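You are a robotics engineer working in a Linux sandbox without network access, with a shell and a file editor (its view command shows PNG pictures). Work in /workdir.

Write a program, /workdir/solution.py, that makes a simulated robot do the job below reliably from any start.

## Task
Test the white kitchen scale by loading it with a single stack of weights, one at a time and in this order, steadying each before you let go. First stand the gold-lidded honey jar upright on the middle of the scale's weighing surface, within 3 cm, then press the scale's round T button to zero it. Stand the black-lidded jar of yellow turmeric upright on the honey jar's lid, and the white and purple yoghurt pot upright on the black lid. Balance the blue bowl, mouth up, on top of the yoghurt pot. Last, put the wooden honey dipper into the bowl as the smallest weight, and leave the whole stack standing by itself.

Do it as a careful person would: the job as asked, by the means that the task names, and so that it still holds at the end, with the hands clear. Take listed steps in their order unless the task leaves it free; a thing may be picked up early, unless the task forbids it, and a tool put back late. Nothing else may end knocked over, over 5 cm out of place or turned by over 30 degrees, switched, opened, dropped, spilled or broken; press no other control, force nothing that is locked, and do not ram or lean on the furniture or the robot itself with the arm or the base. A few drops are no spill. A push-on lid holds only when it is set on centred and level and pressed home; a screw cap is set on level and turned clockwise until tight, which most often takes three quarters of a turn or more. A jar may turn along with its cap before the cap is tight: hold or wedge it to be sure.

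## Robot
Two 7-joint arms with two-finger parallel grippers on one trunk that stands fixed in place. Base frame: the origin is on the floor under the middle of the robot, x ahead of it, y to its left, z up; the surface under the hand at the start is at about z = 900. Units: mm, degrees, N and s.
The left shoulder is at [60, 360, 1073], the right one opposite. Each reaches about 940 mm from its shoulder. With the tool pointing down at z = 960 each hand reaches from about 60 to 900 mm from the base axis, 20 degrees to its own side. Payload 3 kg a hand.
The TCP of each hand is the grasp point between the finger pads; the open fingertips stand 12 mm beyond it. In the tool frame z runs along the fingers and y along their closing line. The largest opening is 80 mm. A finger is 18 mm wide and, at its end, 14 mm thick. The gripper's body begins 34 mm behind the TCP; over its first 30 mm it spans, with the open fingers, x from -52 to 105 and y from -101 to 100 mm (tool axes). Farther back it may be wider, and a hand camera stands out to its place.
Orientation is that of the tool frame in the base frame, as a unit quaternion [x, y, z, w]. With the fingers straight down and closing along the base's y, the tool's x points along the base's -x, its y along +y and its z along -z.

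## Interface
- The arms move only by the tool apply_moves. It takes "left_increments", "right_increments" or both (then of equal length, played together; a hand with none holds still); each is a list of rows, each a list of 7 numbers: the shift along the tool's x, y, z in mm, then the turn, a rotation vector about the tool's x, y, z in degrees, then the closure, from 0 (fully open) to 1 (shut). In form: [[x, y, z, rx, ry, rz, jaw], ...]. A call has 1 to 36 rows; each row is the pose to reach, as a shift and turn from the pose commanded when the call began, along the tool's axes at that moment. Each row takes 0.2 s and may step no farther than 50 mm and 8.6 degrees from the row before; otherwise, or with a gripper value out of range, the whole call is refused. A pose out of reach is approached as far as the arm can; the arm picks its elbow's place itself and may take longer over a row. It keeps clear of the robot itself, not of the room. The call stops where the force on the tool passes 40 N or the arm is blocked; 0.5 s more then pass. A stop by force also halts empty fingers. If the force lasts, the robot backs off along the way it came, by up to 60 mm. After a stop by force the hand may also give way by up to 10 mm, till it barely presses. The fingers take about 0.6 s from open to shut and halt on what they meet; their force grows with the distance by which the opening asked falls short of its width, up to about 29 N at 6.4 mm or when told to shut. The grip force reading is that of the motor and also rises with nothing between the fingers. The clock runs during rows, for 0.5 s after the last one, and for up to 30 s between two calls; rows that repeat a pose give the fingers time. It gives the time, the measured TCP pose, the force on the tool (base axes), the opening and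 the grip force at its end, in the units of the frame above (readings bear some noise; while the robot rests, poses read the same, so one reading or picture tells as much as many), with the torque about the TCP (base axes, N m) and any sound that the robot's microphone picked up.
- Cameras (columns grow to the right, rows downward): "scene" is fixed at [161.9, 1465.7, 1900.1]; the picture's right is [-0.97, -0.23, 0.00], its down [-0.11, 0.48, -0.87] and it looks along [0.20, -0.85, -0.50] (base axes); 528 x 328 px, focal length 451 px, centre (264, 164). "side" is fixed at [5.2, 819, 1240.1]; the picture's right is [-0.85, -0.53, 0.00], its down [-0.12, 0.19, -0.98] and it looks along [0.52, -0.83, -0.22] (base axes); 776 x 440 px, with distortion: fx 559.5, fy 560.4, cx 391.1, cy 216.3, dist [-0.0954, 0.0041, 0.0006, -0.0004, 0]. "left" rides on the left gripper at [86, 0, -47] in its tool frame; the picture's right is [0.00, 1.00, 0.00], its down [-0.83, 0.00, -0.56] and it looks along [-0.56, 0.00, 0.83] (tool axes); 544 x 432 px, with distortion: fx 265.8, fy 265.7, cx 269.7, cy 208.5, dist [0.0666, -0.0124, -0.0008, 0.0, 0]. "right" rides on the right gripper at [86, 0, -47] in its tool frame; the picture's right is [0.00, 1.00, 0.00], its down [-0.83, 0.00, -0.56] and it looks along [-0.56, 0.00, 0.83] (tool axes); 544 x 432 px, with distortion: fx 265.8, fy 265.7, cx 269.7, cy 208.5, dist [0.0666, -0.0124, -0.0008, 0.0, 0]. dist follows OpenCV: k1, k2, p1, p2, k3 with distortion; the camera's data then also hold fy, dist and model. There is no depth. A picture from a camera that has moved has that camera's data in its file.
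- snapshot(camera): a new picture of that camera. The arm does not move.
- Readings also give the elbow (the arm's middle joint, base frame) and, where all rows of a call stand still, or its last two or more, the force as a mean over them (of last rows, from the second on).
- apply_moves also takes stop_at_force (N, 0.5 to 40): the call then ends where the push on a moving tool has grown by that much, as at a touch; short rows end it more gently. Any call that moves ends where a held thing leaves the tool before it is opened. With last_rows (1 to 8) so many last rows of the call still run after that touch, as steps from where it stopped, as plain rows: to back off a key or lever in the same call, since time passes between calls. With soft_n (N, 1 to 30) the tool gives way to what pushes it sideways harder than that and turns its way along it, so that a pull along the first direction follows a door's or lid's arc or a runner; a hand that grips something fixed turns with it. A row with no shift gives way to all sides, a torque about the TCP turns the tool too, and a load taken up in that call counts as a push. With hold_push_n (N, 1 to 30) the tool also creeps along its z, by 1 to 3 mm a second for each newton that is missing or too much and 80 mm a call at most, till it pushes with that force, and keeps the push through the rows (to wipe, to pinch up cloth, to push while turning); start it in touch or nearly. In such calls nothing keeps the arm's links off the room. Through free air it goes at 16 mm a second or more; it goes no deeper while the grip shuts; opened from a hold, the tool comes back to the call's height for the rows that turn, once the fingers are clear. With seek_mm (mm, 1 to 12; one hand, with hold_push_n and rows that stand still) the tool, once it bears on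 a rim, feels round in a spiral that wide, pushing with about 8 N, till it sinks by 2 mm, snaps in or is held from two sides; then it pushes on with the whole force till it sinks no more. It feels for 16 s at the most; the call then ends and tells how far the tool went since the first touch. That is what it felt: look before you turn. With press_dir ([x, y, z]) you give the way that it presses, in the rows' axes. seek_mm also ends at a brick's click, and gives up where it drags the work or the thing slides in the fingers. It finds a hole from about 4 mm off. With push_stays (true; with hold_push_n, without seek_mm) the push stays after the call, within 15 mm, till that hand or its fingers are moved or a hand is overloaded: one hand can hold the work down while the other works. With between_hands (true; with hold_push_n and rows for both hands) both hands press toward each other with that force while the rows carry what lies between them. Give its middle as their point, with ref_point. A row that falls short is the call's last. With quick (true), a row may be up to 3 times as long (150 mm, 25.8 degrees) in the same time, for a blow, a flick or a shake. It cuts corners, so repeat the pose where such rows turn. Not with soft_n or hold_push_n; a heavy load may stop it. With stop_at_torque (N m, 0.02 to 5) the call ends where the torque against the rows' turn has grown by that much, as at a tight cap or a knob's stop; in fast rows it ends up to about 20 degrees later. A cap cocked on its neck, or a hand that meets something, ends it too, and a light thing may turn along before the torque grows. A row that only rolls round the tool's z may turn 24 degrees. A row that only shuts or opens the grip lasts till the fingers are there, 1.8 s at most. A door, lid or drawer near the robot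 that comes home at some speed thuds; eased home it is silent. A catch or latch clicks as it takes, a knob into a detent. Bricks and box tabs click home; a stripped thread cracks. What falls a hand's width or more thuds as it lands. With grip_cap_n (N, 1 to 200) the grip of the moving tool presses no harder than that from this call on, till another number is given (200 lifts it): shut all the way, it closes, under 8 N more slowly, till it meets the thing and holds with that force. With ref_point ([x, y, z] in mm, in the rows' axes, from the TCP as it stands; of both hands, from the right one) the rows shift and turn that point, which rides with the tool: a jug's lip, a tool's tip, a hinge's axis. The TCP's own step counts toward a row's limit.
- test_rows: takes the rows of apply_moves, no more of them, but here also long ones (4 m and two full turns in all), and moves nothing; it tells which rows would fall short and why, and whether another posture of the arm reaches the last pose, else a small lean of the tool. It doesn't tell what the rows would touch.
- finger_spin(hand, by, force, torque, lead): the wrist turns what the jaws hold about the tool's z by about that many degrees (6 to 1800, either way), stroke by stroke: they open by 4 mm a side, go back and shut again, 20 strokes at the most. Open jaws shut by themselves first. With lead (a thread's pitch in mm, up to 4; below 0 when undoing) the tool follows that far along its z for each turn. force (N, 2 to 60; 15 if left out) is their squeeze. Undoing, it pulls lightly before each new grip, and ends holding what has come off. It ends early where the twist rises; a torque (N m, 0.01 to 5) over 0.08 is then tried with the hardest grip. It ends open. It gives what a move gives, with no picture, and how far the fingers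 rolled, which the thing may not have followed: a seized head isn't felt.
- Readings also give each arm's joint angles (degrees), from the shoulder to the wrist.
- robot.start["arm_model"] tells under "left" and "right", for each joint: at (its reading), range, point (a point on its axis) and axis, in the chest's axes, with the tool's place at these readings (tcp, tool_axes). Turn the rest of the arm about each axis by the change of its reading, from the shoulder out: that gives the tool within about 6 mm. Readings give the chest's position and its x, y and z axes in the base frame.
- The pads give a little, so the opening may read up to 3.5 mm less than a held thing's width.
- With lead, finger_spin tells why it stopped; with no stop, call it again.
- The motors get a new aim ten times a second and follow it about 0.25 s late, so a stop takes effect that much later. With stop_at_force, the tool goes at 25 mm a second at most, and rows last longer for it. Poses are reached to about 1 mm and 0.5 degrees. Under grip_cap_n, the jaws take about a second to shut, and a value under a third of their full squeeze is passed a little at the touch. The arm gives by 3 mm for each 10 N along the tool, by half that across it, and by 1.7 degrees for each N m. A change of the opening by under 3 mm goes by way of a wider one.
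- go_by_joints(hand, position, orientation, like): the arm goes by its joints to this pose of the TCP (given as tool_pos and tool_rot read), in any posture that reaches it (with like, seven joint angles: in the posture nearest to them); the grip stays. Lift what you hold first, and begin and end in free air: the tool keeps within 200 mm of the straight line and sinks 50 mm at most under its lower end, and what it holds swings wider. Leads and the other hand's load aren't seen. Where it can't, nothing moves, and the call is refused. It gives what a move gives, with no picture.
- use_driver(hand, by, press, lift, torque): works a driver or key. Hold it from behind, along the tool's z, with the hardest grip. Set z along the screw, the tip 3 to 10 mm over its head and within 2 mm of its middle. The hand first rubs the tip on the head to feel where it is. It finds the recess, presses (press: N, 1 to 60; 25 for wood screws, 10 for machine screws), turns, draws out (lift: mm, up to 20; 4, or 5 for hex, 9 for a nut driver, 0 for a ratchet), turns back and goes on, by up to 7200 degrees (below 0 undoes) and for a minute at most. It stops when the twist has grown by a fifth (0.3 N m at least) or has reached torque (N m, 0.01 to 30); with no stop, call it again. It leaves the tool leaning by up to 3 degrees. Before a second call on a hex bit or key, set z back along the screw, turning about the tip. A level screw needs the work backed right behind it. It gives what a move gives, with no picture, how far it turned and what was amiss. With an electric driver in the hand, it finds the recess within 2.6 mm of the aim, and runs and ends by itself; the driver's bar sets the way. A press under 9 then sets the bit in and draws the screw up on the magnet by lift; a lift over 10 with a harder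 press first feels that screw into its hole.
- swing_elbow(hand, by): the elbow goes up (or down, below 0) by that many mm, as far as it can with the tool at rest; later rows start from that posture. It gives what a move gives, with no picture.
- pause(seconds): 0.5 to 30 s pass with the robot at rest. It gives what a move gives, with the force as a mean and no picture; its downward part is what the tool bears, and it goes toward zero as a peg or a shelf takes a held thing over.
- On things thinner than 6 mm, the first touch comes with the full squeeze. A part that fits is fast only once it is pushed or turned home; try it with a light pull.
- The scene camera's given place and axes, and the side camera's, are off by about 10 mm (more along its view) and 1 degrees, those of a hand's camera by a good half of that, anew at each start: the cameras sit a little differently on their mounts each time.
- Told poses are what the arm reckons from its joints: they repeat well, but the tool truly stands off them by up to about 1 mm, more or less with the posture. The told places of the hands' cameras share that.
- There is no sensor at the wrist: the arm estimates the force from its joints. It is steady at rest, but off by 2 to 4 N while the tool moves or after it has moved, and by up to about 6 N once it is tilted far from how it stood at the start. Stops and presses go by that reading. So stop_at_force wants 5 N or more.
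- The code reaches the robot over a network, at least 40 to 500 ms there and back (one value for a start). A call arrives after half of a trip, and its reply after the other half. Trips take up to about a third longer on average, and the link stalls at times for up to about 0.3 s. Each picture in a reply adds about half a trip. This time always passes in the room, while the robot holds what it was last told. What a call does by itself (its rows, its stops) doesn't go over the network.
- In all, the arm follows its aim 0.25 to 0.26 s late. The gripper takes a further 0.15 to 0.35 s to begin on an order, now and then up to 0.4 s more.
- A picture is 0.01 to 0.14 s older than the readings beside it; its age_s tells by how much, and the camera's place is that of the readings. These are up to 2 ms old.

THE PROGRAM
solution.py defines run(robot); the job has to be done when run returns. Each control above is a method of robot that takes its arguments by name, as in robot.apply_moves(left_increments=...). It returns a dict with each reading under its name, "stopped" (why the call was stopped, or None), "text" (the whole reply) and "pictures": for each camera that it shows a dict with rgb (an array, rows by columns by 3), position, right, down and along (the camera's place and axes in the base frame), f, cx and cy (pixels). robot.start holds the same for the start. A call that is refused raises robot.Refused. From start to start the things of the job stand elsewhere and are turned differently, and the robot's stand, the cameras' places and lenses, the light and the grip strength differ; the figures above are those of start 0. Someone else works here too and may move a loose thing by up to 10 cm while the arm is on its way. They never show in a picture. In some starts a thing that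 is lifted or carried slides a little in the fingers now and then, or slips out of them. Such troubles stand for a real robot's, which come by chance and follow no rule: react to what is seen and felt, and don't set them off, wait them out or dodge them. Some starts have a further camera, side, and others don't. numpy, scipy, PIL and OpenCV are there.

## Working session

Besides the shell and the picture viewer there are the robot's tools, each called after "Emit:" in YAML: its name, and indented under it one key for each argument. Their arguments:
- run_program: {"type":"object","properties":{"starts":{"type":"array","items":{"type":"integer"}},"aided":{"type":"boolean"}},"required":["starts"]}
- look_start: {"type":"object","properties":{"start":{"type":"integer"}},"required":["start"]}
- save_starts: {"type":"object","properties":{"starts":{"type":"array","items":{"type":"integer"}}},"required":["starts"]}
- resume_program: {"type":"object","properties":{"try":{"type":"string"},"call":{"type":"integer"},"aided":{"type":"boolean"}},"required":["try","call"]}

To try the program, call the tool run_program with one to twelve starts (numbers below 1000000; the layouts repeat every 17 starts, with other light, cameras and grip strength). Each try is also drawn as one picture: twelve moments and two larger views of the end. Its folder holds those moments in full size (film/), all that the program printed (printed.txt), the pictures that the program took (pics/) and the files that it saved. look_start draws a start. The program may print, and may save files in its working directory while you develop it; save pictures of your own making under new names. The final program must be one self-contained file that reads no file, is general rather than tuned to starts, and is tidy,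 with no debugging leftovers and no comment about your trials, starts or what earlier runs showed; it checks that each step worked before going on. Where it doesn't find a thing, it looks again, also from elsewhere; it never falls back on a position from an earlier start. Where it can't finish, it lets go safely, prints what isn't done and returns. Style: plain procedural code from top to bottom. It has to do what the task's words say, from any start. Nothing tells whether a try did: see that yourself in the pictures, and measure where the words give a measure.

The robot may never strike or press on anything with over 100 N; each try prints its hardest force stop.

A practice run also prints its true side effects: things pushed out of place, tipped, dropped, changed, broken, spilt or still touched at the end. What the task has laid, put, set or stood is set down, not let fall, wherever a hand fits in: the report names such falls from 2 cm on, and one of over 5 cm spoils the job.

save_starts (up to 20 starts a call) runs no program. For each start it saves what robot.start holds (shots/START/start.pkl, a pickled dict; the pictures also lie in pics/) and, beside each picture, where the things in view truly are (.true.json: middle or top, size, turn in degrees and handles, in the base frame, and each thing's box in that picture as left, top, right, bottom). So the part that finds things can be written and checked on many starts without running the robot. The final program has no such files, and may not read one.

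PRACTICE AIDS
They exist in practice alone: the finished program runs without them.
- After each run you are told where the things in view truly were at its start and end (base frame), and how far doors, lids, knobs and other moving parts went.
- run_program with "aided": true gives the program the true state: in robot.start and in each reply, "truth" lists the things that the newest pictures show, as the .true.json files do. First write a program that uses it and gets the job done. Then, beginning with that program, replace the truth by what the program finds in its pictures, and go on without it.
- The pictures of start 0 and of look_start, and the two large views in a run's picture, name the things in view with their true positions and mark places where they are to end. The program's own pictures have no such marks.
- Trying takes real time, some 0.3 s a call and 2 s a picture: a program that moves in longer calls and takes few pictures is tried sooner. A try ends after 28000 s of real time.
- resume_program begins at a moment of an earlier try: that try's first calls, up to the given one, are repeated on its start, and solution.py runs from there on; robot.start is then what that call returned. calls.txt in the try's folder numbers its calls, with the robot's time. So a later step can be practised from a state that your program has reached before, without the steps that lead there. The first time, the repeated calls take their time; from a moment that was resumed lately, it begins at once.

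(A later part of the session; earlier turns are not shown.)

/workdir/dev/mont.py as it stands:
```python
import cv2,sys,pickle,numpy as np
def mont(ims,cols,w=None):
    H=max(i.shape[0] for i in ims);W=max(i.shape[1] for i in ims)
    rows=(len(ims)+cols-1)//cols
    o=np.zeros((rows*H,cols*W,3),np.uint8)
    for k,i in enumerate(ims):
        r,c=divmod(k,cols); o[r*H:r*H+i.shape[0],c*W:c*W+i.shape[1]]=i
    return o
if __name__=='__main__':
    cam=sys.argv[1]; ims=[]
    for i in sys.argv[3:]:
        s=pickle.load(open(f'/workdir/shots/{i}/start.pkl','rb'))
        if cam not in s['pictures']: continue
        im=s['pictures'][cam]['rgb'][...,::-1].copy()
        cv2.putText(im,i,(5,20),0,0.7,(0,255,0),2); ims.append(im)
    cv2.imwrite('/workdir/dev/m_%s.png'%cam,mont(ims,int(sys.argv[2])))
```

View /workdir/runs/036_start328/film.png

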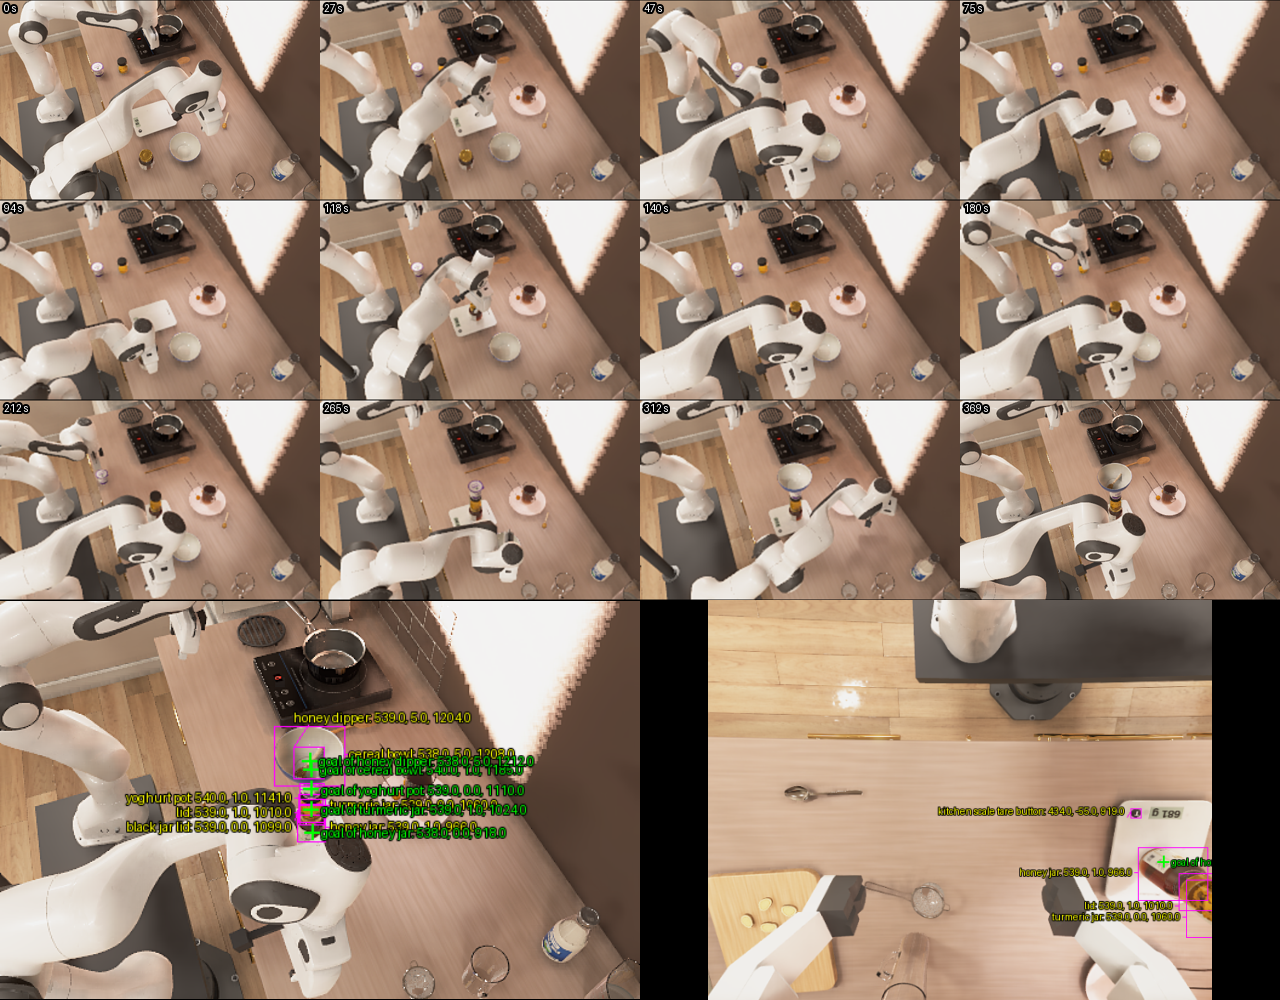

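Emit:
run_program:
  starts: [334,335,336,337,338,339,340,341,342,343,344,345]

```text
start 334: the program ran to its end; ended at 310 s after 186 calls; force stops 0; side effects: none; picture: runs/037_start334/film.png
truly, at the start (base frame, mm): honey jar middle [387.0, -97.0, 948.0], turned -105.0 degrees; kitchen scale pan top [488.0, 50.0, 918.0], turned -90.0 degrees; kitchen scale tare button middle [384.0, -5.0, 919.0], slid to -0.0 (shut 0.0, open 2.0); turmeric jar middle [517.0, 274.0, 943.0], turned -58.0 degrees; lid middle [387.0, -97.0, 992.0], turned -105.0 degrees; yoghurt pot middle [383.0, 271.0, 934.0], turned -21.0 degrees; black jar lid middle [517.0, 274.0, 982.0], turned -58.0 degrees; cereal bowl middle [550.0, -183.0, 934.0], turned -90.0 degrees; honey dipper middle [827.0, -98.0, 908.0], turned -132.0 degrees; cooktop plus key middle [578.0, 476.0, 958.0], slid to -0.0 (shut 0.0, open 2.0); glass mug middle [698.0, -450.0, 961.0], turned -125.0 degrees; cooktop minus key middle [578.0, 527.0, 958.0], slid to -0.0 (shut 0.0, open 2.0); tea strainer middle [565.0, -450.0, 924.0], turned 82.0 degrees; lid middle [920.0, -440.0, 1085.0], turned -100.0 degrees; wooden spoon middle [680.0, 365.0, 908.0], turned 2.0 degrees; glass mug middle [790.0, 38.0, 969.0], turned -90.0 degrees
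truly, at the end (base frame, mm): honey jar middle [488.0, 49.0, 966.0], turned -104.0 degrees; kitchen scale pan top [488.0, 50.0, 918.0], turned -90.0 degrees; kitchen scale tare button middle [384.0, -5.0, 919.0], slid to -0.0 (shut 0.0, open 2.0); turmeric jar middle [487.0, 51.0, 1060.0], turned -58.0 degrees; lid middle [488.0, 50.0, 1010.0], turned -104.0 degrees; yoghurt pot middle [488.0, 52.0, 1141.0], turned -21.0 degrees; black jar lid middle [487.0, 51.0, 1099.0], turned -58.0 degrees; cereal bowl middle [484.0, 57.0, 1208.0], turned -88.0 degrees; honey dipper middle [489.0, 60.0, 1205.0], turned -133.0 degrees; tea strainer middle [565.0, -450.0, 924.0], turned 82.0 degrees; teaspoon middle [350.0, -600.0, 907.0], turned -90.0 degrees
truly, parts that move: kitchen scale tare button slides from 0 (shut) to 2 (open) mm: -0 at the start, -0 to 1.4 on the way, -0 at the end; cooktop plus key slides from 0 (shut) to 2 (open) mm: -0 at the start, -0 to -0 on the way, -0 at the end; cooktop minus key slides from 0 (shut) to 2 (open) mm: -0 at the start, -0 to -0 on the way, -0 at the end; top drawer unit drawer slides from 0 (shut) to 475 (open) mm: 0 at the start, 0 to 0 on the way, 0 at the end; second drawer unit drawer slides from 0 (shut) to 475 (open) mm: 0 at the start, 0 to 0 on the way, 0 at the end; tea cupboard drawer slides from 0 (shut) to 475 (open) mm: 0 at the start, 0 to 0 on the way, 0 at the end
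the honey jar stands 0.8 mm off centre
the turmeric jar stands 2.4 mm off centre
the yoghurt pot stands 2.8 mm off centre
the bowl stands 2.8 mm off centre
done: the scale was zeroed and the whole stack stands

start 335: the program ran to its end; ended at 300 s after 184 calls; force stops 0; side effects: none; picture: runs/037_start335/film.png
truly, at the start (base frame, mm): honey jar middle [396.0, -98.0, 948.0], turned -141.0 degrees; kitchen scale pan top [538.0, 50.0, 918.0], turned -90.0 degrees; kitchen scale tare button middle [434.0, -5.0, 919.0], slid to -0.0 (shut 0.0, open 2.0); turmeric jar middle [565.0, 236.0, 943.0], turned -23.0 degrees; lid middle [396.0, -98.0, 992.0], turned -141.0 degrees; yoghurt pot middle [345.0, 73.0, 934.0], turned 66.0 degrees; black jar lid middle [565.0, 236.0, 982.0], turned -23.0 degrees; cereal bowl middle [600.0, -183.0, 934.0], turned -90.0 degrees; honey dipper middle [877.0, -98.0, 908.0], turned -132.0 degrees; dried flower middle [794.0, 154.0, 921.0], turned -90.0 degrees; glass mug middle [840.0, 38.0, 969.0], turned -90.0 degrees; wooden spoon middle [730.0, 365.0, 908.0], turned 2.0 degrees; dried flower middle [843.0, 175.0, 922.0], turned -90.0 degrees; kitchen scale middle [520.0, 50.0, 909.0], turned -90.0 degrees; cooktop plus key middle [628.0, 476.0, 958.0], slid to -0.0 (shut 0.0, open 2.0); tea strainer middle [615.0, -450.0, 924.0], turned 82.0 degrees
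truly, at the end (base frame, mm): honey jar middle [539.0, 50.0, 966.0], turned -141.0 degrees; kitchen scale pan top [538.0, 50.0, 918.0], turned -90.0 degrees; kitchen scale tare button middle [434.0, -5.0, 919.0], slid to -0.0 (shut 0.0, open 2.0); turmeric jar middle [538.0, 50.0, 1060.0], turned -23.0 degrees; lid middle [539.0, 50.0, 1010.0], turned -141.0 degrees; yoghurt pot middle [539.0, 51.0, 1141.0], turned 66.0 degrees; black jar lid middle [538.0, 50.0, 1099.0], turned -23.0 degrees; cereal bowl middle [539.0, 52.0, 1208.0], turned -85.0 degrees; honey dipper middle [540.0, 54.0, 1205.0], turned -141.0 degrees; cooktop plus key middle [628.0, 476.0, 958.0], slid to -0.0 (shut 0.0, open 2.0); teaspoon middle [400.0, -600.0, 907.0], turned -90.0 degrees
truly, parts that move: kitchen scale tare button slides from 0 (shut) to 2 (open) mm: -0 at the start, -0 to 1.7 on the way, -0 at the end; cooktop plus key slides from 0 (shut) to 2 (open) mm: -0 at the start, -0 to -0 on the way, -0 at the end; cooktop minus key slides from 0 (shut) to 2 (open) mm: -0 at the start, -0 to -0 on the way, -0 at the end; top drawer unit drawer slides from 0 (shut) to 475 (open) mm: 0 at the start, 0 to 0 on the way, 0 at the end; second drawer unit drawer slides from 0 (shut) to 475 (open) mm: 0 at the start, 0 to 0 on the way, 0 at the end
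the honey jar stands 1.2 mm off centre
the turmeric jar stands 0.9 mm off centre
the yoghurt pot stands 2.0 mm off centre
the bowl stands 3.8 mm off centre
done: the scale was zeroed and the whole stack stands

start 336: the program ran to its end; ended at 313 s after 183 calls; force stops 0; side effects: none; picture: runs/037_start336/film.png
truly, at the start (base frame, mm): honey jar middle [449.0, -395.0, 948.0], turned -8.0 degrees; kitchen scale pan top [588.0, -50.0, 918.0], turned -90.0 degrees; kitchen scale tare button middle [484.0, -105.0, 919.0], slid to -0.0 (shut 0.0, open 2.0); turmeric jar middle [545.0, 262.0, 943.0], turned -104.0 degrees; lid middle [449.0, -395.0, 992.0], turned -8.0 degrees; yoghurt pot middle [585.0, 95.0, 934.0], turned 154.0 degrees; black jar lid middle [545.0, 262.0, 982.0], turned -105.0 degrees; cereal bowl middle [650.0, -283.0, 934.0], turned -90.0 degrees; honey dipper middle [927.0, -198.0, 908.0], turned -132.0 degrees; cooktop plus key middle [678.0, 376.0, 958.0], slid to -0.0 (shut 0.0, open 2.0); wooden spoon middle [780.0, 265.0, 908.0], turned 2.0 degrees; cooktop minus key middle [678.0, 427.0, 958.0], slid to -0.0 (shut 0.0, open 2.0); kitchen scale middle [570.0, -50.0, 909.0], turned -90.0 degrees; dried flower middle [844.0, 54.0, 921.0], turned -90.0 degrees; tea strainer middle [665.0, -550.0, 924.0], turned 82.0 degrees; dried flower middle [893.0, 75.0, 922.0], turned -90.0 degrees
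truly, at the end (base frame, mm): honey jar middle [589.0, -51.0, 966.0], turned -8.0 degrees; kitchen scale pan top [588.0, -50.0, 918.0], turned -90.0 degrees; kitchen scale tare button middle [484.0, -105.0, 919.0], slid to -0.0 (shut 0.0, open 2.0); turmeric jar middle [589.0, -51.0, 1060.0], turned -104.0 degrees; lid middle [589.0, -51.0, 1010.0], turned -8.0 degrees; yoghurt pot middle [586.0, -51.0, 1141.0], turned -162.0 degrees; black jar lid middle [589.0, -51.0, 1099.0], turned -104.0 degrees; cereal bowl middle [585.0, -51.0, 1208.0], turned -88.0 degrees; honey dipper middle [585.0, -51.0, 1204.0], turned -149.0 degrees
truly, parts that move: kitchen scale tare button slides from 0 (shut) to 2 (open) mm: -0 at the start, -0 to 1.5 on the way, -0 at the end; cooktop plus key slides from 0 (shut) to 2 (open) mm: -0 at the start, -0 to -0 on the way, -0 at the end; cooktop minus key slides from 0 (shut) to 2 (open) mm: -0 at the start, -0 to -0 on the way, -0 at the end; cooktop power key slides from 0 (shut) to 2 (open) mm: -0 at the start, -0 to -0 on the way, -0 at the end; top drawer unit drawer slides from 0 (shut) to 475 (open) mm: 0 at the start, 0 to 0 on the way, 0 at the end; tea cupboard drawer slides from 0 (shut) to 475 (open) mm: 0 at the start, 0 to 0 on the way, 0 at the end; second drawer unit drawer slides from 0 (shut) to 475 (open) mm: 0 at the start, 0 to 0 on the way, 0 at the end
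the honey jar stands 0.5 mm off centre
the turmeric jar stands 0.9 mm off centre
the yoghurt pot stands 2.6 mm off centre
the bowl stands 2.8 mm off centre
done: the scale was zeroed and the whole stack stands

start 337: the program ran to its end; ended at 322 s after 183 calls; force stops 0; side effects: none; picture: runs/037_start337/film.png
truly, at the start (base frame, mm): honey jar middle [350.0, -103.0, 948.0], turned 18.0 degrees; kitchen scale pan top [488.0, 50.0, 918.0], turned -90.0 degrees; kitchen scale tare button middle [384.0, -5.0, 919.0], slid to -0.0 (shut 0.0, open 2.0); turmeric jar middle [572.0, 224.0, 943.0], turned -16.0 degrees; lid middle [350.0, -103.0, 992.0], turned 18.0 degrees; yoghurt pot middle [431.0, 425.0, 934.0], turned 162.0 degrees; black jar lid middle [572.0, 224.0, 982.0], turned -16.0 degrees; cereal bowl middle [550.0, -183.0, 934.0], turned -90.0 degrees; honey dipper middle [827.0, -98.0, 908.0], turned -132.0 degrees; cooktop plus key middle [578.0, 476.0, 958.0], slid to -0.0 (shut 0.0, open 2.0); cooktop minus key middle [578.0, 527.0, 958.0], slid to -0.0 (shut 0.0, open 2.0); glass mug middle [790.0, 38.0, 969.0], turned -90.0 degrees; glass mug middle [698.0, -450.0, 961.0], turned -125.0 degrees; lid middle [920.0, -440.0, 1085.0], turned -100.0 degrees; tea strainer middle [565.0, -450.0, 924.0], turned 82.0 degrees; wooden spoon middle [680.0, 365.0, 908.0], turned 2.0 degrees
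truly, at the end (base frame, mm): honey jar middle [489.0, 49.0, 966.0], turned 19.0 degrees; kitchen scale pan top [488.0, 50.0, 918.0], turned -90.0 degrees; kitchen scale tare button middle [384.0, -5.0, 919.0], slid to -0.0 (shut 0.0, open 2.0); turmeric jar middle [489.0, 50.0, 1060.0], turned -15.0 degrees; lid middle [489.0, 49.0, 1010.0], turned 19.0 degrees; yoghurt pot middle [488.0, 50.0, 1141.0], turned 162.0 degrees; black jar lid middle [489.0, 50.0, 1099.0], turned -15.0 degrees; cereal bowl middle [490.0, 52.0, 1208.0], turned -88.0 degrees; honey dipper middle [493.0, 55.0, 1205.0], turned -135.0 degrees; tea strainer middle [565.0, -450.0, 924.0], turned 82.0 degrees; teaspoon middle [350.0, -600.0, 907.0], turned -90.0 degrees
truly, parts that move: kitchen scale tare button slides from 0 (shut) to 2 (open) mm: -0 at the start, -0 to 1.5 on the way, -0 at the end; cooktop plus key slides from 0 (shut) to 2 (open) mm: -0 at the start, -0 to -0 on the way, -0 at the end; cooktop minus key slides from 0 (shut) to 2 (open) mm: -0 at the start, -0 to -0 on the way, -0 at the end; cooktop power key slides from 0 (shut) to 2 (open) mm: -0 at the start, -0 to -0 on the way, -0 at the end
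the honey jar stands 1.1 mm off centre
the turmeric jar stands 1.1 mm off centre
the yoghurt pot stands 2.0 mm off centre
the bowl stands 3.9 mm off centre
done: the scale was zeroed and the whole stack stands

start 338: the program ran to its end; ended at 326 s after 197 calls; force stops 0; side effects: none; picture: runs/037_start338/film.png
truly, at the start (base frame, mm): honey jar middle [505.0, -195.0, 948.0], turned -47.0 degrees; kitchen scale pan top [588.0, 50.0, 918.0], turned -90.0 degrees; kitchen scale tare button middle [484.0, -5.0, 919.0], slid to -0.0 (shut 0.0, open 2.0); turmeric jar middle [614.0, 209.0, 943.0], turned -57.0 degrees; lid middle [505.0, -195.0, 992.0], turned -47.0 degrees; yoghurt pot middle [430.0, 308.0, 934.0], turned 109.0 degrees; black jar lid middle [614.0, 209.0, 982.0], turned -57.0 degrees; cereal bowl middle [650.0, -183.0, 934.0], turned -90.0 degrees; honey dipper middle [927.0, -98.0, 908.0], turned -132.0 degrees; kitchen scale middle [570.0, 50.0, 909.0], turned -90.0 degrees; cooktop plus key middle [678.0, 476.0, 958.0], slid to -0.0 (shut 0.0, open 2.0)
truly, at the end (base frame, mm): honey jar middle [588.0, 50.0, 966.0], turned -48.0 degrees; kitchen scale pan top [588.0, 50.0, 918.0], turned -90.0 degrees; kitchen scale tare button middle [484.0, -5.0, 919.0], slid to -0.0 (shut 0.0, open 2.0); turmeric jar middle [584.0, 50.0, 1060.0], turned -72.0 degrees; lid middle [588.0, 50.0, 1010.0], turned -48.0 degrees; yoghurt pot middle [585.0, 50.0, 1141.0], turned 111.0 degrees; black jar lid middle [584.0, 50.0, 1099.0], turned -72.0 degrees; cereal bowl middle [585.0, 49.0, 1208.0], turned -88.0 degrees; honey dipper middle [589.0, 53.0, 1205.0], turned -145.0 degrees
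truly, parts that move: kitchen scale tare button slides from 0 (shut) to 2 (open) mm: -0 at the start, -0 to 1.5 on the way, -0 at the end; cooktop plus key slides from 0 (shut) to 2 (open) mm: -0 at the start, -0 to -0 on the way, -0 at the end; cooktop minus key slides from 0 (shut) to 2 (open) mm: -0 at the start, -0 to -0 on the way, -0 at the end; top drawer unit drawer slides from 0 (shut) to 475 (open) mm: 0 at the start, 0 to 0 on the way, 0 at the end; second drawer unit drawer slides from 0 (shut) to 475 (open) mm: 0 at the start, 0 to 0 on the way, 0 at the end; tea cupboard drawer slides from 0 (shut) to 475 (open) mm: 0 at the start, 0 to 0 on the way, 0 at the end; pan cupboard drawer slides from 0 (shut) to 475 (open) mm: 0 at the start, 0 to 0 on the way, 0 at the end
the honey jar stands 2.3 mm off centre
the turmeric jar stands 1.3 mm off centre
the yoghurt pot stands 2.0 mm off centre
the bowl stands 2.4 mm off centre
done: the scale was zeroed and the whole stack stands

start 339: the program ran to its end; ended at 303 s after 183 calls; force stops 0; side effects: none; picture: runs/037_start339/film.png
truly, at the start (base frame, mm): honey jar middle [353.0, -235.0, 948.0], turned 4.0 degrees; kitchen scale pan top [538.0, 50.0, 918.0], turned -90.0 degrees; kitchen scale tare button middle [434.0, -5.0, 919.0], slid to -0.0 (shut 0.0, open 2.0); turmeric jar middle [717.0, 202.0, 943.0], turned 85.0 degrees; lid middle [353.0, -235.0, 992.0], turned 4.0 degrees; yoghurt pot middle [421.0, 281.0, 934.0], turned 69.0 degrees; black jar lid middle [717.0, 202.0, 982.0], turned 85.0 degrees; cereal bowl middle [600.0, -183.0, 934.0], turned -90.0 degrees; honey dipper middle [877.0, -98.0, 908.0], turned -132.0 degrees; glass mug middle [748.0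, -450.0, 961.0], turned -125.0 degrees; tea strainer middle [615.0, -450.0, 924.0], turned 82.0 degrees; kitchen scale middle [520.0, 50.0, 909.0], turned -90.0 degrees; lid middle [970.0, -440.0, 1085.0], turned -100.0 degrees; cooktop plus key middle [628.0, 476.0, 958.0], slid to -0.0 (shut 0.0, open 2.0); dried flower middle [794.0, 154.0, 921.0], turned -90.0 degrees; glass mug middle [840.0, 38.0, 969.0], turned -90.0 degrees
truly, at the end (base frame, mm): honey jar middle [539.0, 50.0, 966.0], turned 3.0 degrees; kitchen scale pan top [538.0, 50.0, 918.0], turned -90.0 degrees; kitchen scale tare button middle [434.0, -5.0, 919.0], slid to -0.0 (shut 0.0, open 2.0); turmeric jar middle [539.0, 50.0, 1060.0], turned 84.0 degrees; lid middle [539.0, 50.0, 1010.0], turned 3.0 degrees; yoghurt pot middle [541.0, 50.0, 1141.0], turned 70.0 degrees; black jar lid middle [539.0, 50.0, 1099.0], turned 84.0 degrees; cereal bowl middle [538.0, 53.0, 1208.0], turned -89.0 degrees; honey dipper middle [539.0, 53.0, 1205.0], turned -139.0 degrees; teaspoon middle [400.0, -600.0, 907.0], turned -90.0 degrees
truly, parts that move: kitchen scale tare button slides from 0 (shut) to 2 (open) mm: -0 at the start, -0 to 1.5 on the way, -0 at the end; cooktop plus key slides from 0 (shut) to 2 (open) mm: -0 at the start, -0 to -0 on the way, -0 at the end; cooktop minus key slides from 0 (shut) to 2 (open) mm: -0 at the start, -0 to -0 on the way, -0 at the end; top drawer unit drawer slides from 0 (shut) to 475 (open) mm: 0 at the start, 0 to 0 on the way, 0 at the end; tea cupboard drawer slides from 0 (shut) to 475 (open) mm: 0 at the start, 0 to 0 on the way, 0 at the end; second drawer unit drawer slides from 0 (shut) to 475 (open) mm: 0 at the start, 0 to 0 on the way, 0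 at the end
the honey jar stands 1.3 mm off centre
the turmeric jar stands 0.4 mm off centre
the yoghurt pot stands 0.6 mm off centre
the bowl stands 2.5 mm off centre
done: the scale was zeroed and the whole stack stands

start 340: the program ran to its end; ended at 276 s after 169 calls; force stops 0; side effects: none; picture: runs/037_start340/film.png
truly, at the start (base frame, mm): honey jar middle [367.0, -266.0, 948.0], turned 114.0 degrees; kitchen scale pan top [438.0, 0.0, 918.0], turned -90.0 degrees; turmeric jar middle [578.0, 158.0, 943.0], turned -170.0 degrees; lid middle [367.0, -266.0, 992.0], turned 114.0 degrees; yoghurt pot middle [336.0, 325.0, 934.0], turned -123.0 degrees; black jar lid middle [578.0, 158.0, 982.0], turned -170.0 degrees; cereal bowl middle [500.0, -233.0, 934.0], turned -90.0 degrees; honey dipper middle [777.0, -148.0, 908.0], turned -132.0 degrees; wooden spoon middle [630.0, 315.0, 908.0], turned 2.0 degrees; cooktop plus key middle [528.0, 426.0, 958.0], slid to -0.0 (shut 0.0, open 2.0); cooktop minus key middle [528.0, 477.0, 958.0], slid to -0.0 (shut 0.0, open 2.0); dried flower middle [743.0, 125.0, 922.0], turned -90.0 degrees; lid middle [870.0, -490.0, 1085.0], turned -100.0 degrees; dried flower middle [694.0, 104.0, 921.0], turned -90.0 degrees; glass mug middle [648.0, -500.0, 961.0], turned -125.0 degrees; steel saucepan middle [680.0, 607.0, 1020.0], turned 106.0 degrees
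truly, at the end (base frame, mm): honey jar middle [440.0, 0.0, 966.0], turned 114.0 degrees; kitchen scale pan top [438.0, 0.0, 918.0], turned -90.0 degrees; kitchen scale tare button middle [334.0, -55.0, 919.0], slid to -0.0 (shut 0.0, open 2.0); turmeric jar middle [438.0, 0.0, 1060.0], turned -170.0 degrees; lid middle [440.0, 0.0, 1010.0], turned 114.0 degrees; yoghurt pot middle [438.0, 1.0, 1141.0], turned -123.0 degrees; black jar lid middle [438.0, 0.0, 1099.0], turned -170.0 degrees; cereal bowl middle [440.0, 5.0, 1208.0], turned -86.0 degrees; honey dipper middle [441.0, 8.0, 1205.0], turned -136.0 degrees; cooktop plus key middle [528.0, 426.0, 958.0], slid to -0.0 (shut 0.0, open 2.0); cooktop minus key middle [528.0, 477.0, 958.0], slid to -0.0 (shut 0.0, open 2.0); tea strainer middle [515.0, -500.0, 924.0], turned 82.0 degrees; cooktop power key middle [528.0, 611.0, 958.0], slid to -0.0 (shut 0.0, open 2.0)
truly, parts that move: cooktop plus key slides from 0 (shut) to 2 (open) mm: -0 at the start, -0 to -0 on the way, -0 at the end; cooktop minus key slides from 0 (shut) to 2 (open) mm: -0 at the start, -0 to -0 on the way, -0 at the end; kitchen scale tare button slides from 0 (shut) to 2 (open) mm: -0 at the start, -0 to 1.5 on the way, -0 at the end; cooktop power key slides from 0 (shut) to 2 (open) mm: -0 at the start, -0 to -0 on the way, -0 at the end; top drawer unit drawer slides from 0 (shut) to 475 (open) mm: 0 at the start, 0 to 0 on the way, 0 at the end
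the honey jar stands 2.2 mm off centre
the turmeric jar stands 1.5 mm off centre
the yoghurt pot stands 1.8 mm off centre
the bowl stands 4.7 mm off centre
done: the scale was zeroed and the whole stack stands

start 341: the program ran to its end; ended at 380 s after 215 calls; force stops 0; side effects: none; picture: runs/037_start341/film.png
truly, at the start (base frame, mm): honey jar middle [337.0, -388.0, 948.0], turned 175.0 degrees; kitchen scale pan top [488.0, 50.0, 918.0], turned -90.0 degrees; kitchen scale tare button middle [384.0, -5.0, 919.0], slid to -0.0 (shut 0.0, open 2.0); turmeric jar middle [617.0, 196.0, 943.0], turned -144.0 degrees; lid middle [337.0, -388.0, 992.0], turned 175.0 degrees; yoghurt pot middle [369.0, 286.0, 934.0], turned -123.0 degrees; black jar lid middle [617.0, 196.0, 982.0], turned -144.0 degrees; cereal bowl middle [550.0, -183.0, 934.0], turned -90.0 degrees; honey dipper middle [827.0, -98.0, 908.0], turned -132.0 degrees; glass mug middle [698.0, -450.0, 961.0], turned -125.0 degrees; tea strainer middle [565.0, -450.0, 924.0], turned 82.0 degrees; lid middle [920.0, -440.0, 1085.0], turned -100.0 degrees; kitchen scale middle [470.0, 50.0, 909.0], turned -90.0 degrees; dried flower middle [744.0, 154.0, 921.0], turned -90.0 degrees; glass mug middle [790.0, 38.0, 969.0], turned -90.0 degrees; glass milk bottle middle [920.0, -440.0, 994.0], turned -100.0 degrees
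truly, at the end (base frame, mm): honey jar middle [489.0, 50.0, 966.0], turned 176.0 degrees; kitchen scale pan top [488.0, 50.0, 918.0], turned -90.0 degrees; kitchen scale tare button middle [384.0, -5.0, 919.0], slid to -0.0 (shut 0.0, open 2.0); turmeric jar middle [489.0, 51.0, 1060.0], turned -147.0 degrees; lid middle [489.0, 50.0, 1010.0], turned 176.0 degrees; yoghurt pot middle [487.0, 51.0, 1141.0], turned -124.0 degrees; black jar lid middle [489.0, 51.0, 1099.0], turned -147.0 degrees; cereal bowl middle [490.0, 55.0, 1208.0], turned -86.0 degrees; honey dipper middle [491.0, 55.0, 1205.0], turned -136.0 degrees; cooktop plus key middle [578.0, 476.0, 958.0], slid to -0.0 (shut 0.0, open 2.0); cooktop minus key middle [578.0, 527.0, 958.0], slid to -0.0 (shut 0.0, open 2.0); tea strainer middle [565.0, -450.0, 924.0], turned 82.0 degrees; teaspoon middle [350.0, -600.0, 907.0], turned -90.0 degrees
truly, parts that move: kitchen scale tare button slides from 0 (shut) to 2 (open) mm: -0 at the start, -0 to 1.6 on the way, -0 at the end; cooktop plus key slides from 0 (shut) to 2 (open) mm: -0 at the start, -0 to -0 on the way, -0 at the end; cooktop minus key slides from 0 (shut) to 2 (open) mm: -0 at the start, -0 to -0 on the way, -0 at the end; top drawer unit drawer slides from 0 (shut) to 475 (open) mm: 0 at the start, 0 to 0 on the way, 0 at the end; tea cupboard drawer slides from 0 (shut) to 475 (open) mm: 0 at the start, 0 to 0 on the way, 0 at the end; second drawer unit drawer slides from 0 (shut) to 475 (open) mm: 0 at the start, 0 to 0 on the way, 0 at the end
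the honey jar stands 0.2 mm off centre
the turmeric jar slipped out of the fingers
the turmeric jar stands 1.0 mm off centre
no grip on the yoghurt pot; looking again
the yoghurt pot stands 1.5 mm off centre
the bowl stands 1.6 mm off centre
done: the scale was zeroed and the whole stack stands

start 342: the program ran to its end; ended at 349 s after 225 calls; force stops 0; side effects: none; picture: runs/037_start342/film.png
truly, at the start (base frame, mm): honey jar middle [411.0, -211.0, 948.0], turned 170.0 degrees; kitchen scale pan top [488.0, 50.0, 918.0], turned -90.0 degrees; kitchen scale tare button middle [384.0, -5.0, 919.0], slid to -0.0 (shut 0.0, open 2.0); turmeric jar middle [626.0, 269.0, 943.0], turned -174.0 degrees; lid middle [411.0, -211.0, 992.0], turned 170.0 degrees; yoghurt pot middle [340.0, 385.0, 934.0], turned 117.0 degrees; black jar lid middle [626.0, 269.0, 982.0], turned -174.0 degrees; cereal bowl middle [550.0, -183.0, 934.0], turned -90.0 degrees; honey dipper middle [827.0, -98.0, 908.0], turned -132.0 degrees; cooktop plus key middle [578.0, 476.0, 958.0], slid to -0.0 (shut 0.0, open 2.0); wooden spoon middle [680.0, 365.0, 908.0], turned 2.0 degrees; cooktop minus key middle [578.0, 527.0, 958.0], slid to -0.0 (shut 0.0, open 2.0); kitchen scale middle [470.0, 50.0, 909.0], turned -90.0 degrees; dried flower middle [744.0, 154.0, 921.0], turned -90.0 degrees; dried flower middle [793.0, 175.0, 922.0], turned -90.0 degrees; steel saucepan middle [730.0, 657.0, 1020.0], turned 106.0 degrees
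truly, at the end (base frame, mm): honey jar middle [490.0, 49.0, 966.0], turned 170.0 degrees; kitchen scale pan top [488.0, 50.0, 918.0], turned -90.0 degrees; kitchen scale tare button middle [384.0, -5.0, 919.0], slid to -0.0 (shut 0.0, open 2.0); turmeric jar middle [489.0, 49.0, 1060.0], turned -175.0 degrees; lid middle [490.0, 49.0, 1010.0], turned 170.0 degrees; yoghurt pot middle [490.0, 50.0, 1141.0], turned 117.0 degrees; black jar lid middle [489.0, 49.0, 1099.0], turned -175.0 degrees; cereal bowl middle [487.0, 52.0, 1208.0], turned -87.0 degrees; honey dipper middle [494.0, 59.0, 1206.0], turned -134.0 degrees; cooktop plus key middle [578.0, 476.0, 958.0], slid to -0.0 (shut 0.0, open 2.0); cooktop minus key middle [578.0, 527.0, 958.0], slid to -0.0 (shut 0.0, open 2.0); tea strainer middle [565.0, -450.0, 924.0], turned 82.0 degrees; teaspoon middle [350.0, -600.0, 907.0], turned -90.0 degrees
truly, parts that move: kitchen scale tare button slides from 0 (shut) to 2 (open) mm: -0 at the start, -0 to 1.4 on the way, -0 at the end; cooktop plus key slides from 0 (shut) to 2 (open) mm: -0 at the start, -0 to -0 on the way, -0 at the end; cooktop minus key slides from 0 (shut) to 2 (open) mm: -0 at the start, -0 to -0 on the way, -0 at the end; top drawer unit drawer slides from 0 (shut) to 475 (open) mm: 0 at the start, 0 to 0 on the way, 0 at the end; second drawer unit drawer slides from 0 (shut) to 475 (open) mm: 0 at the start, 0 to 0 on the way, 0 at the end; pan cupboard drawer slides from 0 (shut) to 475 (open) mm: 0 at the start, 0 to 0 on the way, 0 at the end
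the honey jar stands 1.3 mm off centre
the turmeric jar slipped out of the fingers
the turmeric jar slipped out of the fingers
the turmeric jar stands 0.8 mm off centre
the yoghurt pot stands 0.9 mm off centre
the bowl stands 4.2 mm off centre
done: the scale was zeroed and the whole stack stands

start 343: the program ran to its end; ended at 304 s after 183 calls; force stops 0; side effects: none; picture: runs/037_start343/film.png
truly, at the start (base frame, mm): honey jar middle [427.0, -384.0, 948.0], turned 83.0 degrees; kitchen scale pan top [538.0, 0.0, 918.0], turned -90.0 degrees; kitchen scale tare button middle [434.0, -55.0, 919.0], slid to -0.0 (shut 0.0, open 2.0); turmeric jar middle [410.0, 169.0, 943.0], turned 168.0 degrees; lid middle [427.0, -384.0, 992.0], turned 83.0 degrees; yoghurt pot middle [384.0, 411.0, 934.0], turned -31.0 degrees; black jar lid middle [410.0, 169.0, 982.0], turned 168.0 degrees; cereal bowl middle [600.0, -233.0, 934.0], turned -90.0 degrees; honey dipper middle [877.0, -148.0, 908.0], turned -132.0 degrees; kitchen scale middle [520.0, 0.0, 909.0], turned -90.0 degrees; tea strainer middle [615.0, -500.0, 924.0], turned 82.0 degrees; cooktop plus key middle [628.0, 426.0, 958.0], slid to -0.0 (shut 0.0, open 2.0)
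truly, at the end (base frame, mm): honey jar middle [539.0, 0.0, 966.0], turned 82.0 degrees; kitchen scale pan top [538.0, 0.0, 918.0], turned -90.0 degrees; kitchen scale tare button middle [434.0, -55.0, 919.0], slid to -0.0 (shut 0.0, open 2.0); turmeric jar middle [538.0, 2.0, 1060.0], turned 168.0 degrees; lid middle [539.0, 0.0, 1010.0], turned 82.0 degrees; yoghurt pot middle [539.0, 2.0, 1141.0], turned -31.0 degrees; black jar lid middle [538.0, 2.0, 1099.0], turned 168.0 degrees; cereal bowl middle [538.0, 8.0, 1208.0], turned -87.0 degrees; honey dipper middle [538.0, 8.0, 1204.0], turned -145.0 degrees
truly, parts that move: kitchen scale tare button slides from 0 (shut) to 2 (open) mm: -0 at the start, -0 to 1.6 on the way, -0 at the end; cooktop plus key slides from 0 (shut) to 2 (open) mm: -0 at the start, -0 to -0 on the way, -0 at the end; cooktop minus key slides from 0 (shut) to 2 (open) mm: -0 at the start, -0 to -0 on the way, -0 at the end; top drawer unit drawer slides from 0 (shut) to 475 (open) mm: 0 at the start, 0 to 0 on the way, 0 at the end; tea cupboard drawer slides from 0 (shut) to 475 (open) mm: 0 at the start, 0 to 0 on the way, 0 at the end; second drawer unit drawer slides from 0 (shut) to 475 (open) mm: 0 at the start, 0 to 0 on the way, 0 at the end; pan cupboard drawer slides from 0 (shut) to 475 (open) mm: 0 at the start, 0 to 0 on the way, 0 at the end
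the honey jar stands 0.8 mm off centre
the turmeric jar stands 1.4 mm off centre
the yoghurt pot stands 2.7 mm off centre
the bowl stands 4.1 mm off centre
done: the scale was zeroed and the whole stack stands

start 344: the program ran to its end; ended at 268 s after 166 calls; force stops 0; side effects: none; picture: runs/037_start344/film.png
truly, at the start (base frame, mm): honey jar middle [358.0, -303.0, 948.0], turned 46.0 degrees; kitchen scale pan top [438.0, 50.0, 918.0], turned -90.0 degrees; kitchen scale tare button middle [334.0, -5.0, 919.0], slid to -0.0 (shut 0.0, open 2.0); turmeric jar middle [422.0, 375.0, 943.0], turned 151.0 degrees; lid middle [358.0, -303.0, 992.0], turned 46.0 degrees; yoghurt pot middle [301.0, 230.0, 934.0], turned 116.0 degrees; black jar lid middle [422.0, 375.0, 982.0], turned 151.0 degrees; cereal bowl middle [500.0, -183.0, 934.0], turned -90.0 degrees; honey dipper middle [777.0, -98.0, 908.0], turned -132.0 degrees; cooktop plus key middle [528.0, 476.0, 958.0], slid to -0.0 (shut 0.0, open 2.0); cooktop minus key middle [528.0, 527.0, 958.0], slid to -0.0 (shut 0.0, open 2.0); wooden spoon middle [630.0, 365.0, 908.0], turned 2.0 degrees; glass mug middle [648.0, -450.0, 961.0], turned -125.0 degrees; tea strainer middle [515.0, -450.0, 924.0], turned 82.0 degrees; steel saucepan middle [680.0, 657.0, 1020.0], turned 106.0 degrees; induction cooktop middle [665.0, 570.0, 929.0], turned -90.0 degrees
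truly, at the end (base frame, mm): honey jar middle [439.0, 51.0, 966.0], turned 48.0 degrees; kitchen scale pan top [438.0, 50.0, 918.0], turned -90.0 degrees; kitchen scale tare button middle [334.0, -5.0, 919.0], slid to -0.0 (shut 0.0, open 2.0); turmeric jar middle [439.0, 51.0, 1060.0], turned 151.0 degrees; lid middle [439.0, 51.0, 1010.0], turned 48.0 degrees; yoghurt pot middle [441.0, 51.0, 1141.0], turned 116.0 degrees; black jar lid middle [439.0, 51.0, 1099.0], turned 151.0 degrees; cereal bowl middle [438.0, 52.0, 1208.0], turned -89.0 degrees; honey dipper middle [444.0, 59.0, 1205.0], turned -128.0 degrees; cooktop plus key middle [528.0, 476.0, 958.0], slid to -0.0 (shut 0.0, open 2.0); tea strainer middle [515.0, -450.0, 924.0], turned 82.0 degrees; teaspoon middle [300.0, -600.0, 907.0], turned -90.0 degrees
truly, parts that move: kitchen scale tare button slides from 0 (shut) to 2 (open) mm: -0 at the start, -0 to 1.5 on the way, -0 at the end; cooktop plus key slides from 0 (shut) to 2 (open) mm: -0 at the start, -0 to -0 on the way, -0 at the end; cooktop minus key slides from 0 (shut) to 2 (open) mm: -0 at the start, -0 to -0 on the way, -0 at the end
the honey jar stands 1.7 mm off centre
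the turmeric jar stands 0.4 mm off centre
the yoghurt pot stands 1.1 mm off centre
the bowl stands 2.5 mm off centre
done: the scale was zeroed and the whole stack stands

start 345: the program ran to its end; ended at 305 s after 184 calls; force stops 0; side effects: none; picture: runs/037_start345/film.png
truly, at the start (base frame, mm): honey jar middle [410.0, -222.0, 948.0], turned -114.0 degrees; kitchen scale pan top [538.0, 0.0, 918.0], turned -90.0 degrees; kitchen scale tare button middle [434.0, -55.0, 919.0], slid to -0.0 (shut 0.0, open 2.0); turmeric jar middle [471.0, 378.0, 943.0], turned 134.0 degrees; lid middle [410.0, -222.0, 992.0], turned -114.0 degrees; yoghurt pot middle [329.0, 402.0, 934.0], turned 9.0 degrees; black jar lid middle [471.0, 378.0, 982.0], turned 134.0 degrees; cereal bowl middle [600.0, -233.0, 934.0], turned -90.0 degrees; honey dipper middle [877.0, -148.0, 908.0], turned -132.0 degrees; cooktop plus key middle [628.0, 426.0, 958.0], slid to -0.0 (shut 0.0, open 2.0); cooktop minus key middle [628.0, 477.0, 958.0], slid to -0.0 (shut 0.0, open 2.0); kitchen scale middle [520.0, 0.0, 909.0], turned -90.0 degrees; wooden spoon middle [730.0, 315.0, 908.0], turned 2.0 degrees; dried flower middle [794.0, 104.0, 921.0], turned -90.0 degrees
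truly, at the end (base frame, mm): honey jar middle [539.0, -1.0, 966.0], turned -113.0 degrees; kitchen scale pan top [538.0, 0.0, 918.0], turned -90.0 degrees; kitchen scale tare button middle [434.0, -55.0, 919.0], slid to -0.0 (shut 0.0, open 2.0); turmeric jar middle [538.0, 0.0, 1060.0], turned 134.0 degrees; lid middle [539.0, -1.0, 1010.0], turned -113.0 degrees; yoghurt pot middle [539.0, -1.0, 1141.0], turned 9.0 degrees; black jar lid middle [538.0, 0.0, 1099.0], turned 134.0 degrees; cereal bowl middle [537.0, 1.0, 1208.0], turned -89.0 degrees; honey dipper middle [538.0, 2.0, 1204.0], turned -145.0 degrees; cooktop plus key middle [628.0, 426.0, 958.0], slid to -0.0 (shut 0.0, open 2.0); cooktop minus key middle [628.0, 477.0, 958.0], slid to -0.0 (shut 0.0, open 2.0)
truly, parts that move: kitchen scale tare button slides from 0 (shut) to 2 (open) mm: -0 at the start, -0 to 1.6 on the way, -0 at the end; cooktop plus key slides from 0 (shut) to 2 (open) mm: -0 at the start, -0 to -0 on the way, -0 at the end; cooktop minus key slides from 0 (shut) to 2 (open) mm: -0 at the start, -0 to -0 on the way, -0 at the end; top drawer unit drawer slides from 0 (shut) to 475 (open) mm: 0 at the start, 0 to 0 on the way, 0 at the end; second drawer unit drawer slides from 0 (shut) to 475 (open) mm: 0 at the start, 0 to 0 on the way, 0 at the end; cooktop power key slides from 0 (shut) to 2 (open) mm: -0 at the start, -0 to -0 on the way, -0 at the end; pan cupboard drawer slides from 0 (shut) to 475 (open) mm: 0 at the start, 0 to 0 on the way, 0 at the end; tea cupboard drawer slides from 0 (shut) to 475 (open) mm: 0 at the start, 0 to 0 on the way, 0 at the end
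the honey jar stands 0.4 mm off centre
the turmeric jar stands 1.1 mm off centre
the yoghurt pot stands 1.3 mm off centre
the bowl stands 1.6 mm off centre
done: the scale was zeroed and the whole stack stands
```

```bash
cd /workdir; cat > dev/tare.py <<'EOF'
import sys,cv2,glob,json,re,numpy as np
sys.path.insert(0,'/workdir/dev')
from mont import mont
runs=sorted(glob.glob('runs/036_*')+glob.glob('runs/037_*'))
ims=[];ends=[]
for r in runs:
    fs=sorted(f for f in glob.glob(r+'/pics/*.png') if not f.split('/')[-1].startswith('000'))
    im=cv2.resize(cv2.imread(fs[-1]),None,fx=0.4,fy=0.4,interpolation=cv2.INTER_AREA)
    cv2.putText(im,r[-3:],(3,14),0,0.5,(0,255,0),1); ends.append(im)
cv2.imwrite('dev/v2.png',mont(ends,6))
EOF
python3 dev/tare.py; sed -n 78,104p runs/037_start341/calls.txt | cut -c1-200
```

```text
78 144.4 s apply_moves
79 144.7 s snapshot
80 149.4 s apply_moves
81 149.7 s test_rows
82 153.9 s apply_moves
83 154.2 s snapshot
84 154.8 s test_rows
85 156.6 s apply_moves
86 158.0 s apply_moves
87 158.2 s snapshot
88 161.2 s apply_moves
89 163.1 s apply_moves
90 165.6 s apply_moves
91 167.2 s apply_moves
92 169.3 s apply_moves
93 169.6 s test_rows
94 172.2 s apply_moves
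95 172.4 s snapshot
96 172.9 s test_rows
97 175.5 s apply_moves
98 175.7 s snapshot
99 176.2 s test_rows
100 178.8 s apply_moves
101 179.0 s snapshot
102 179.4 s test_rows
103 182.0 s apply_moves
104 182.3 s snapshot
```

View /workdir/dev/v2.png

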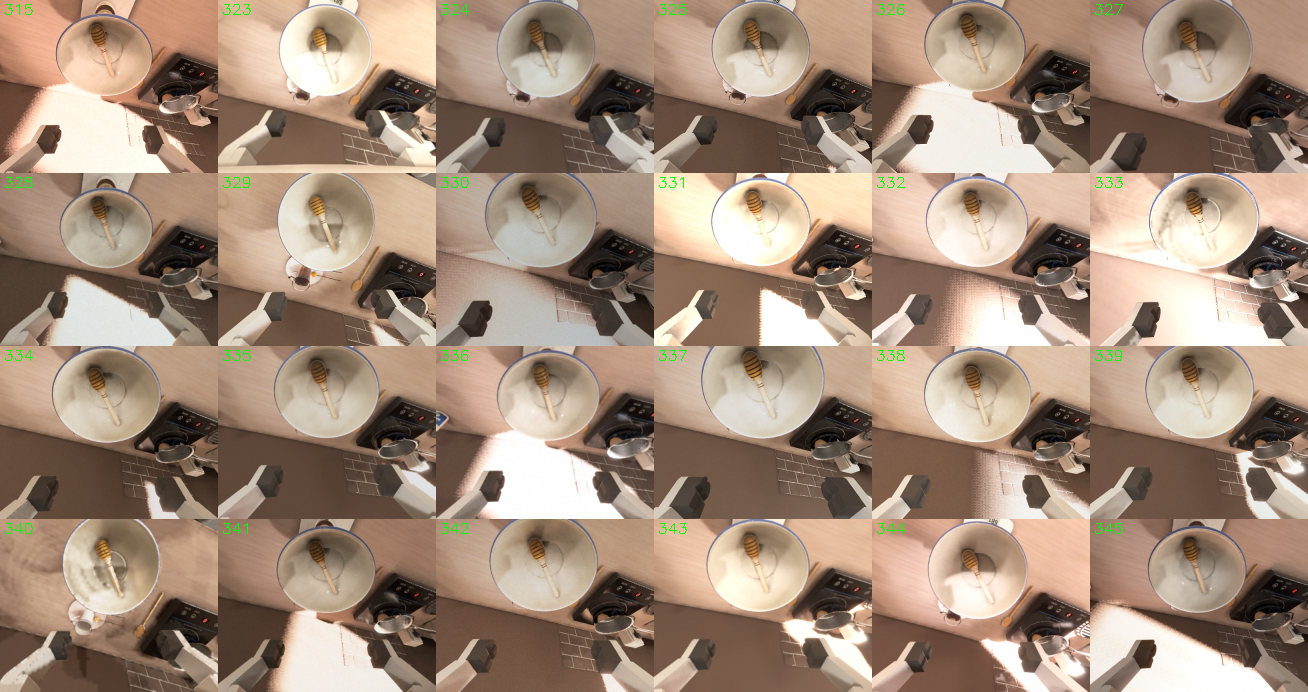

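```bash
cd /workdir; cat runs/037_start341/pics/079_*.json | head -40; cat > dev/tare.py <<'EOF'
import sys,cv2,glob,json,re,numpy as np
sys.path.insert(0,'/workdir/dev')
from mont import mont
runs=sorted(glob.glob('runs/036_*')+glob.glob('runs/037_*'))
ims=[]
for r in runs:
    calls=[l.split() for l in open(r+'/calls.txt') if l[0].isdigit()]
    pause=[int(c[0]) for c in calls if c[3]=='pause'][0]
    snaps=[int(c[0]) for c in calls if c[3]=='snapshot' and int(c[0])>pause][:3]
    f=glob.glob(r+'/pics/%03d_*.png'%snaps[2])[0]
    im=cv2.imread(f)[20:190,190:400]
    cv2.putText(im,r[-3:]+' '+str(snaps[2]),(3,14),0,0.5,(0,255,0),1); ims.append(im)
cv2.imwrite('dev/v2.png',mont(ims,6))
EOF
python3 dev/tare.py
```

```text
cat: 'runs/037_start341/pics/079_*.json': No such file or directory
Traceback (most recent call last):
  File "/workdir/dev/tare.py", line 10, in <module>
    f=glob.glob(r+'/pics/%03d_*.png'%snaps[2])[0]
      ~~~~~~~~~~~~~~~~~~~~~~~~~~~~~~~~~~~~~~~~^^^
IndexError: list index out of range
```

View /workdir/dev/v2.png

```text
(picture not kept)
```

```bash
cd /workdir; cat > dev/tare.py <<'EOF'
import sys,cv2,glob,json,re,numpy as np
sys.path.insert(0,'/workdir/dev')
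from mont import mont
runs=sorted(glob.glob('runs/036_*')+glob.glob('runs/037_*'))
ims=[]
for r in runs:
    calls=[l.split() for l in open(r+'/calls.txt') if l[0].isdigit()]
    pause=[int(c[0]) for c in calls if c[3]=='pause'][0]
    n=len([c for c in calls if c[3]=='snapshot' and int(c[0])<pause])
    fs=sorted(f for f in glob.glob(r+'/pics/*.png') if not f.split('/')[-1].startswith('000'))
    im=cv2.imread(fs[n+2])[20:190,190:400].copy()
    cv2.putText(im,r[-3:]+' '+str(n+2),(3,14),0,0.5,(0,255,0),1); ims.append(im)
cv2.imwrite('dev/v2.png',mont(ims,6))
EOF
python3 dev/tare.py
```

```text
(no output)
```

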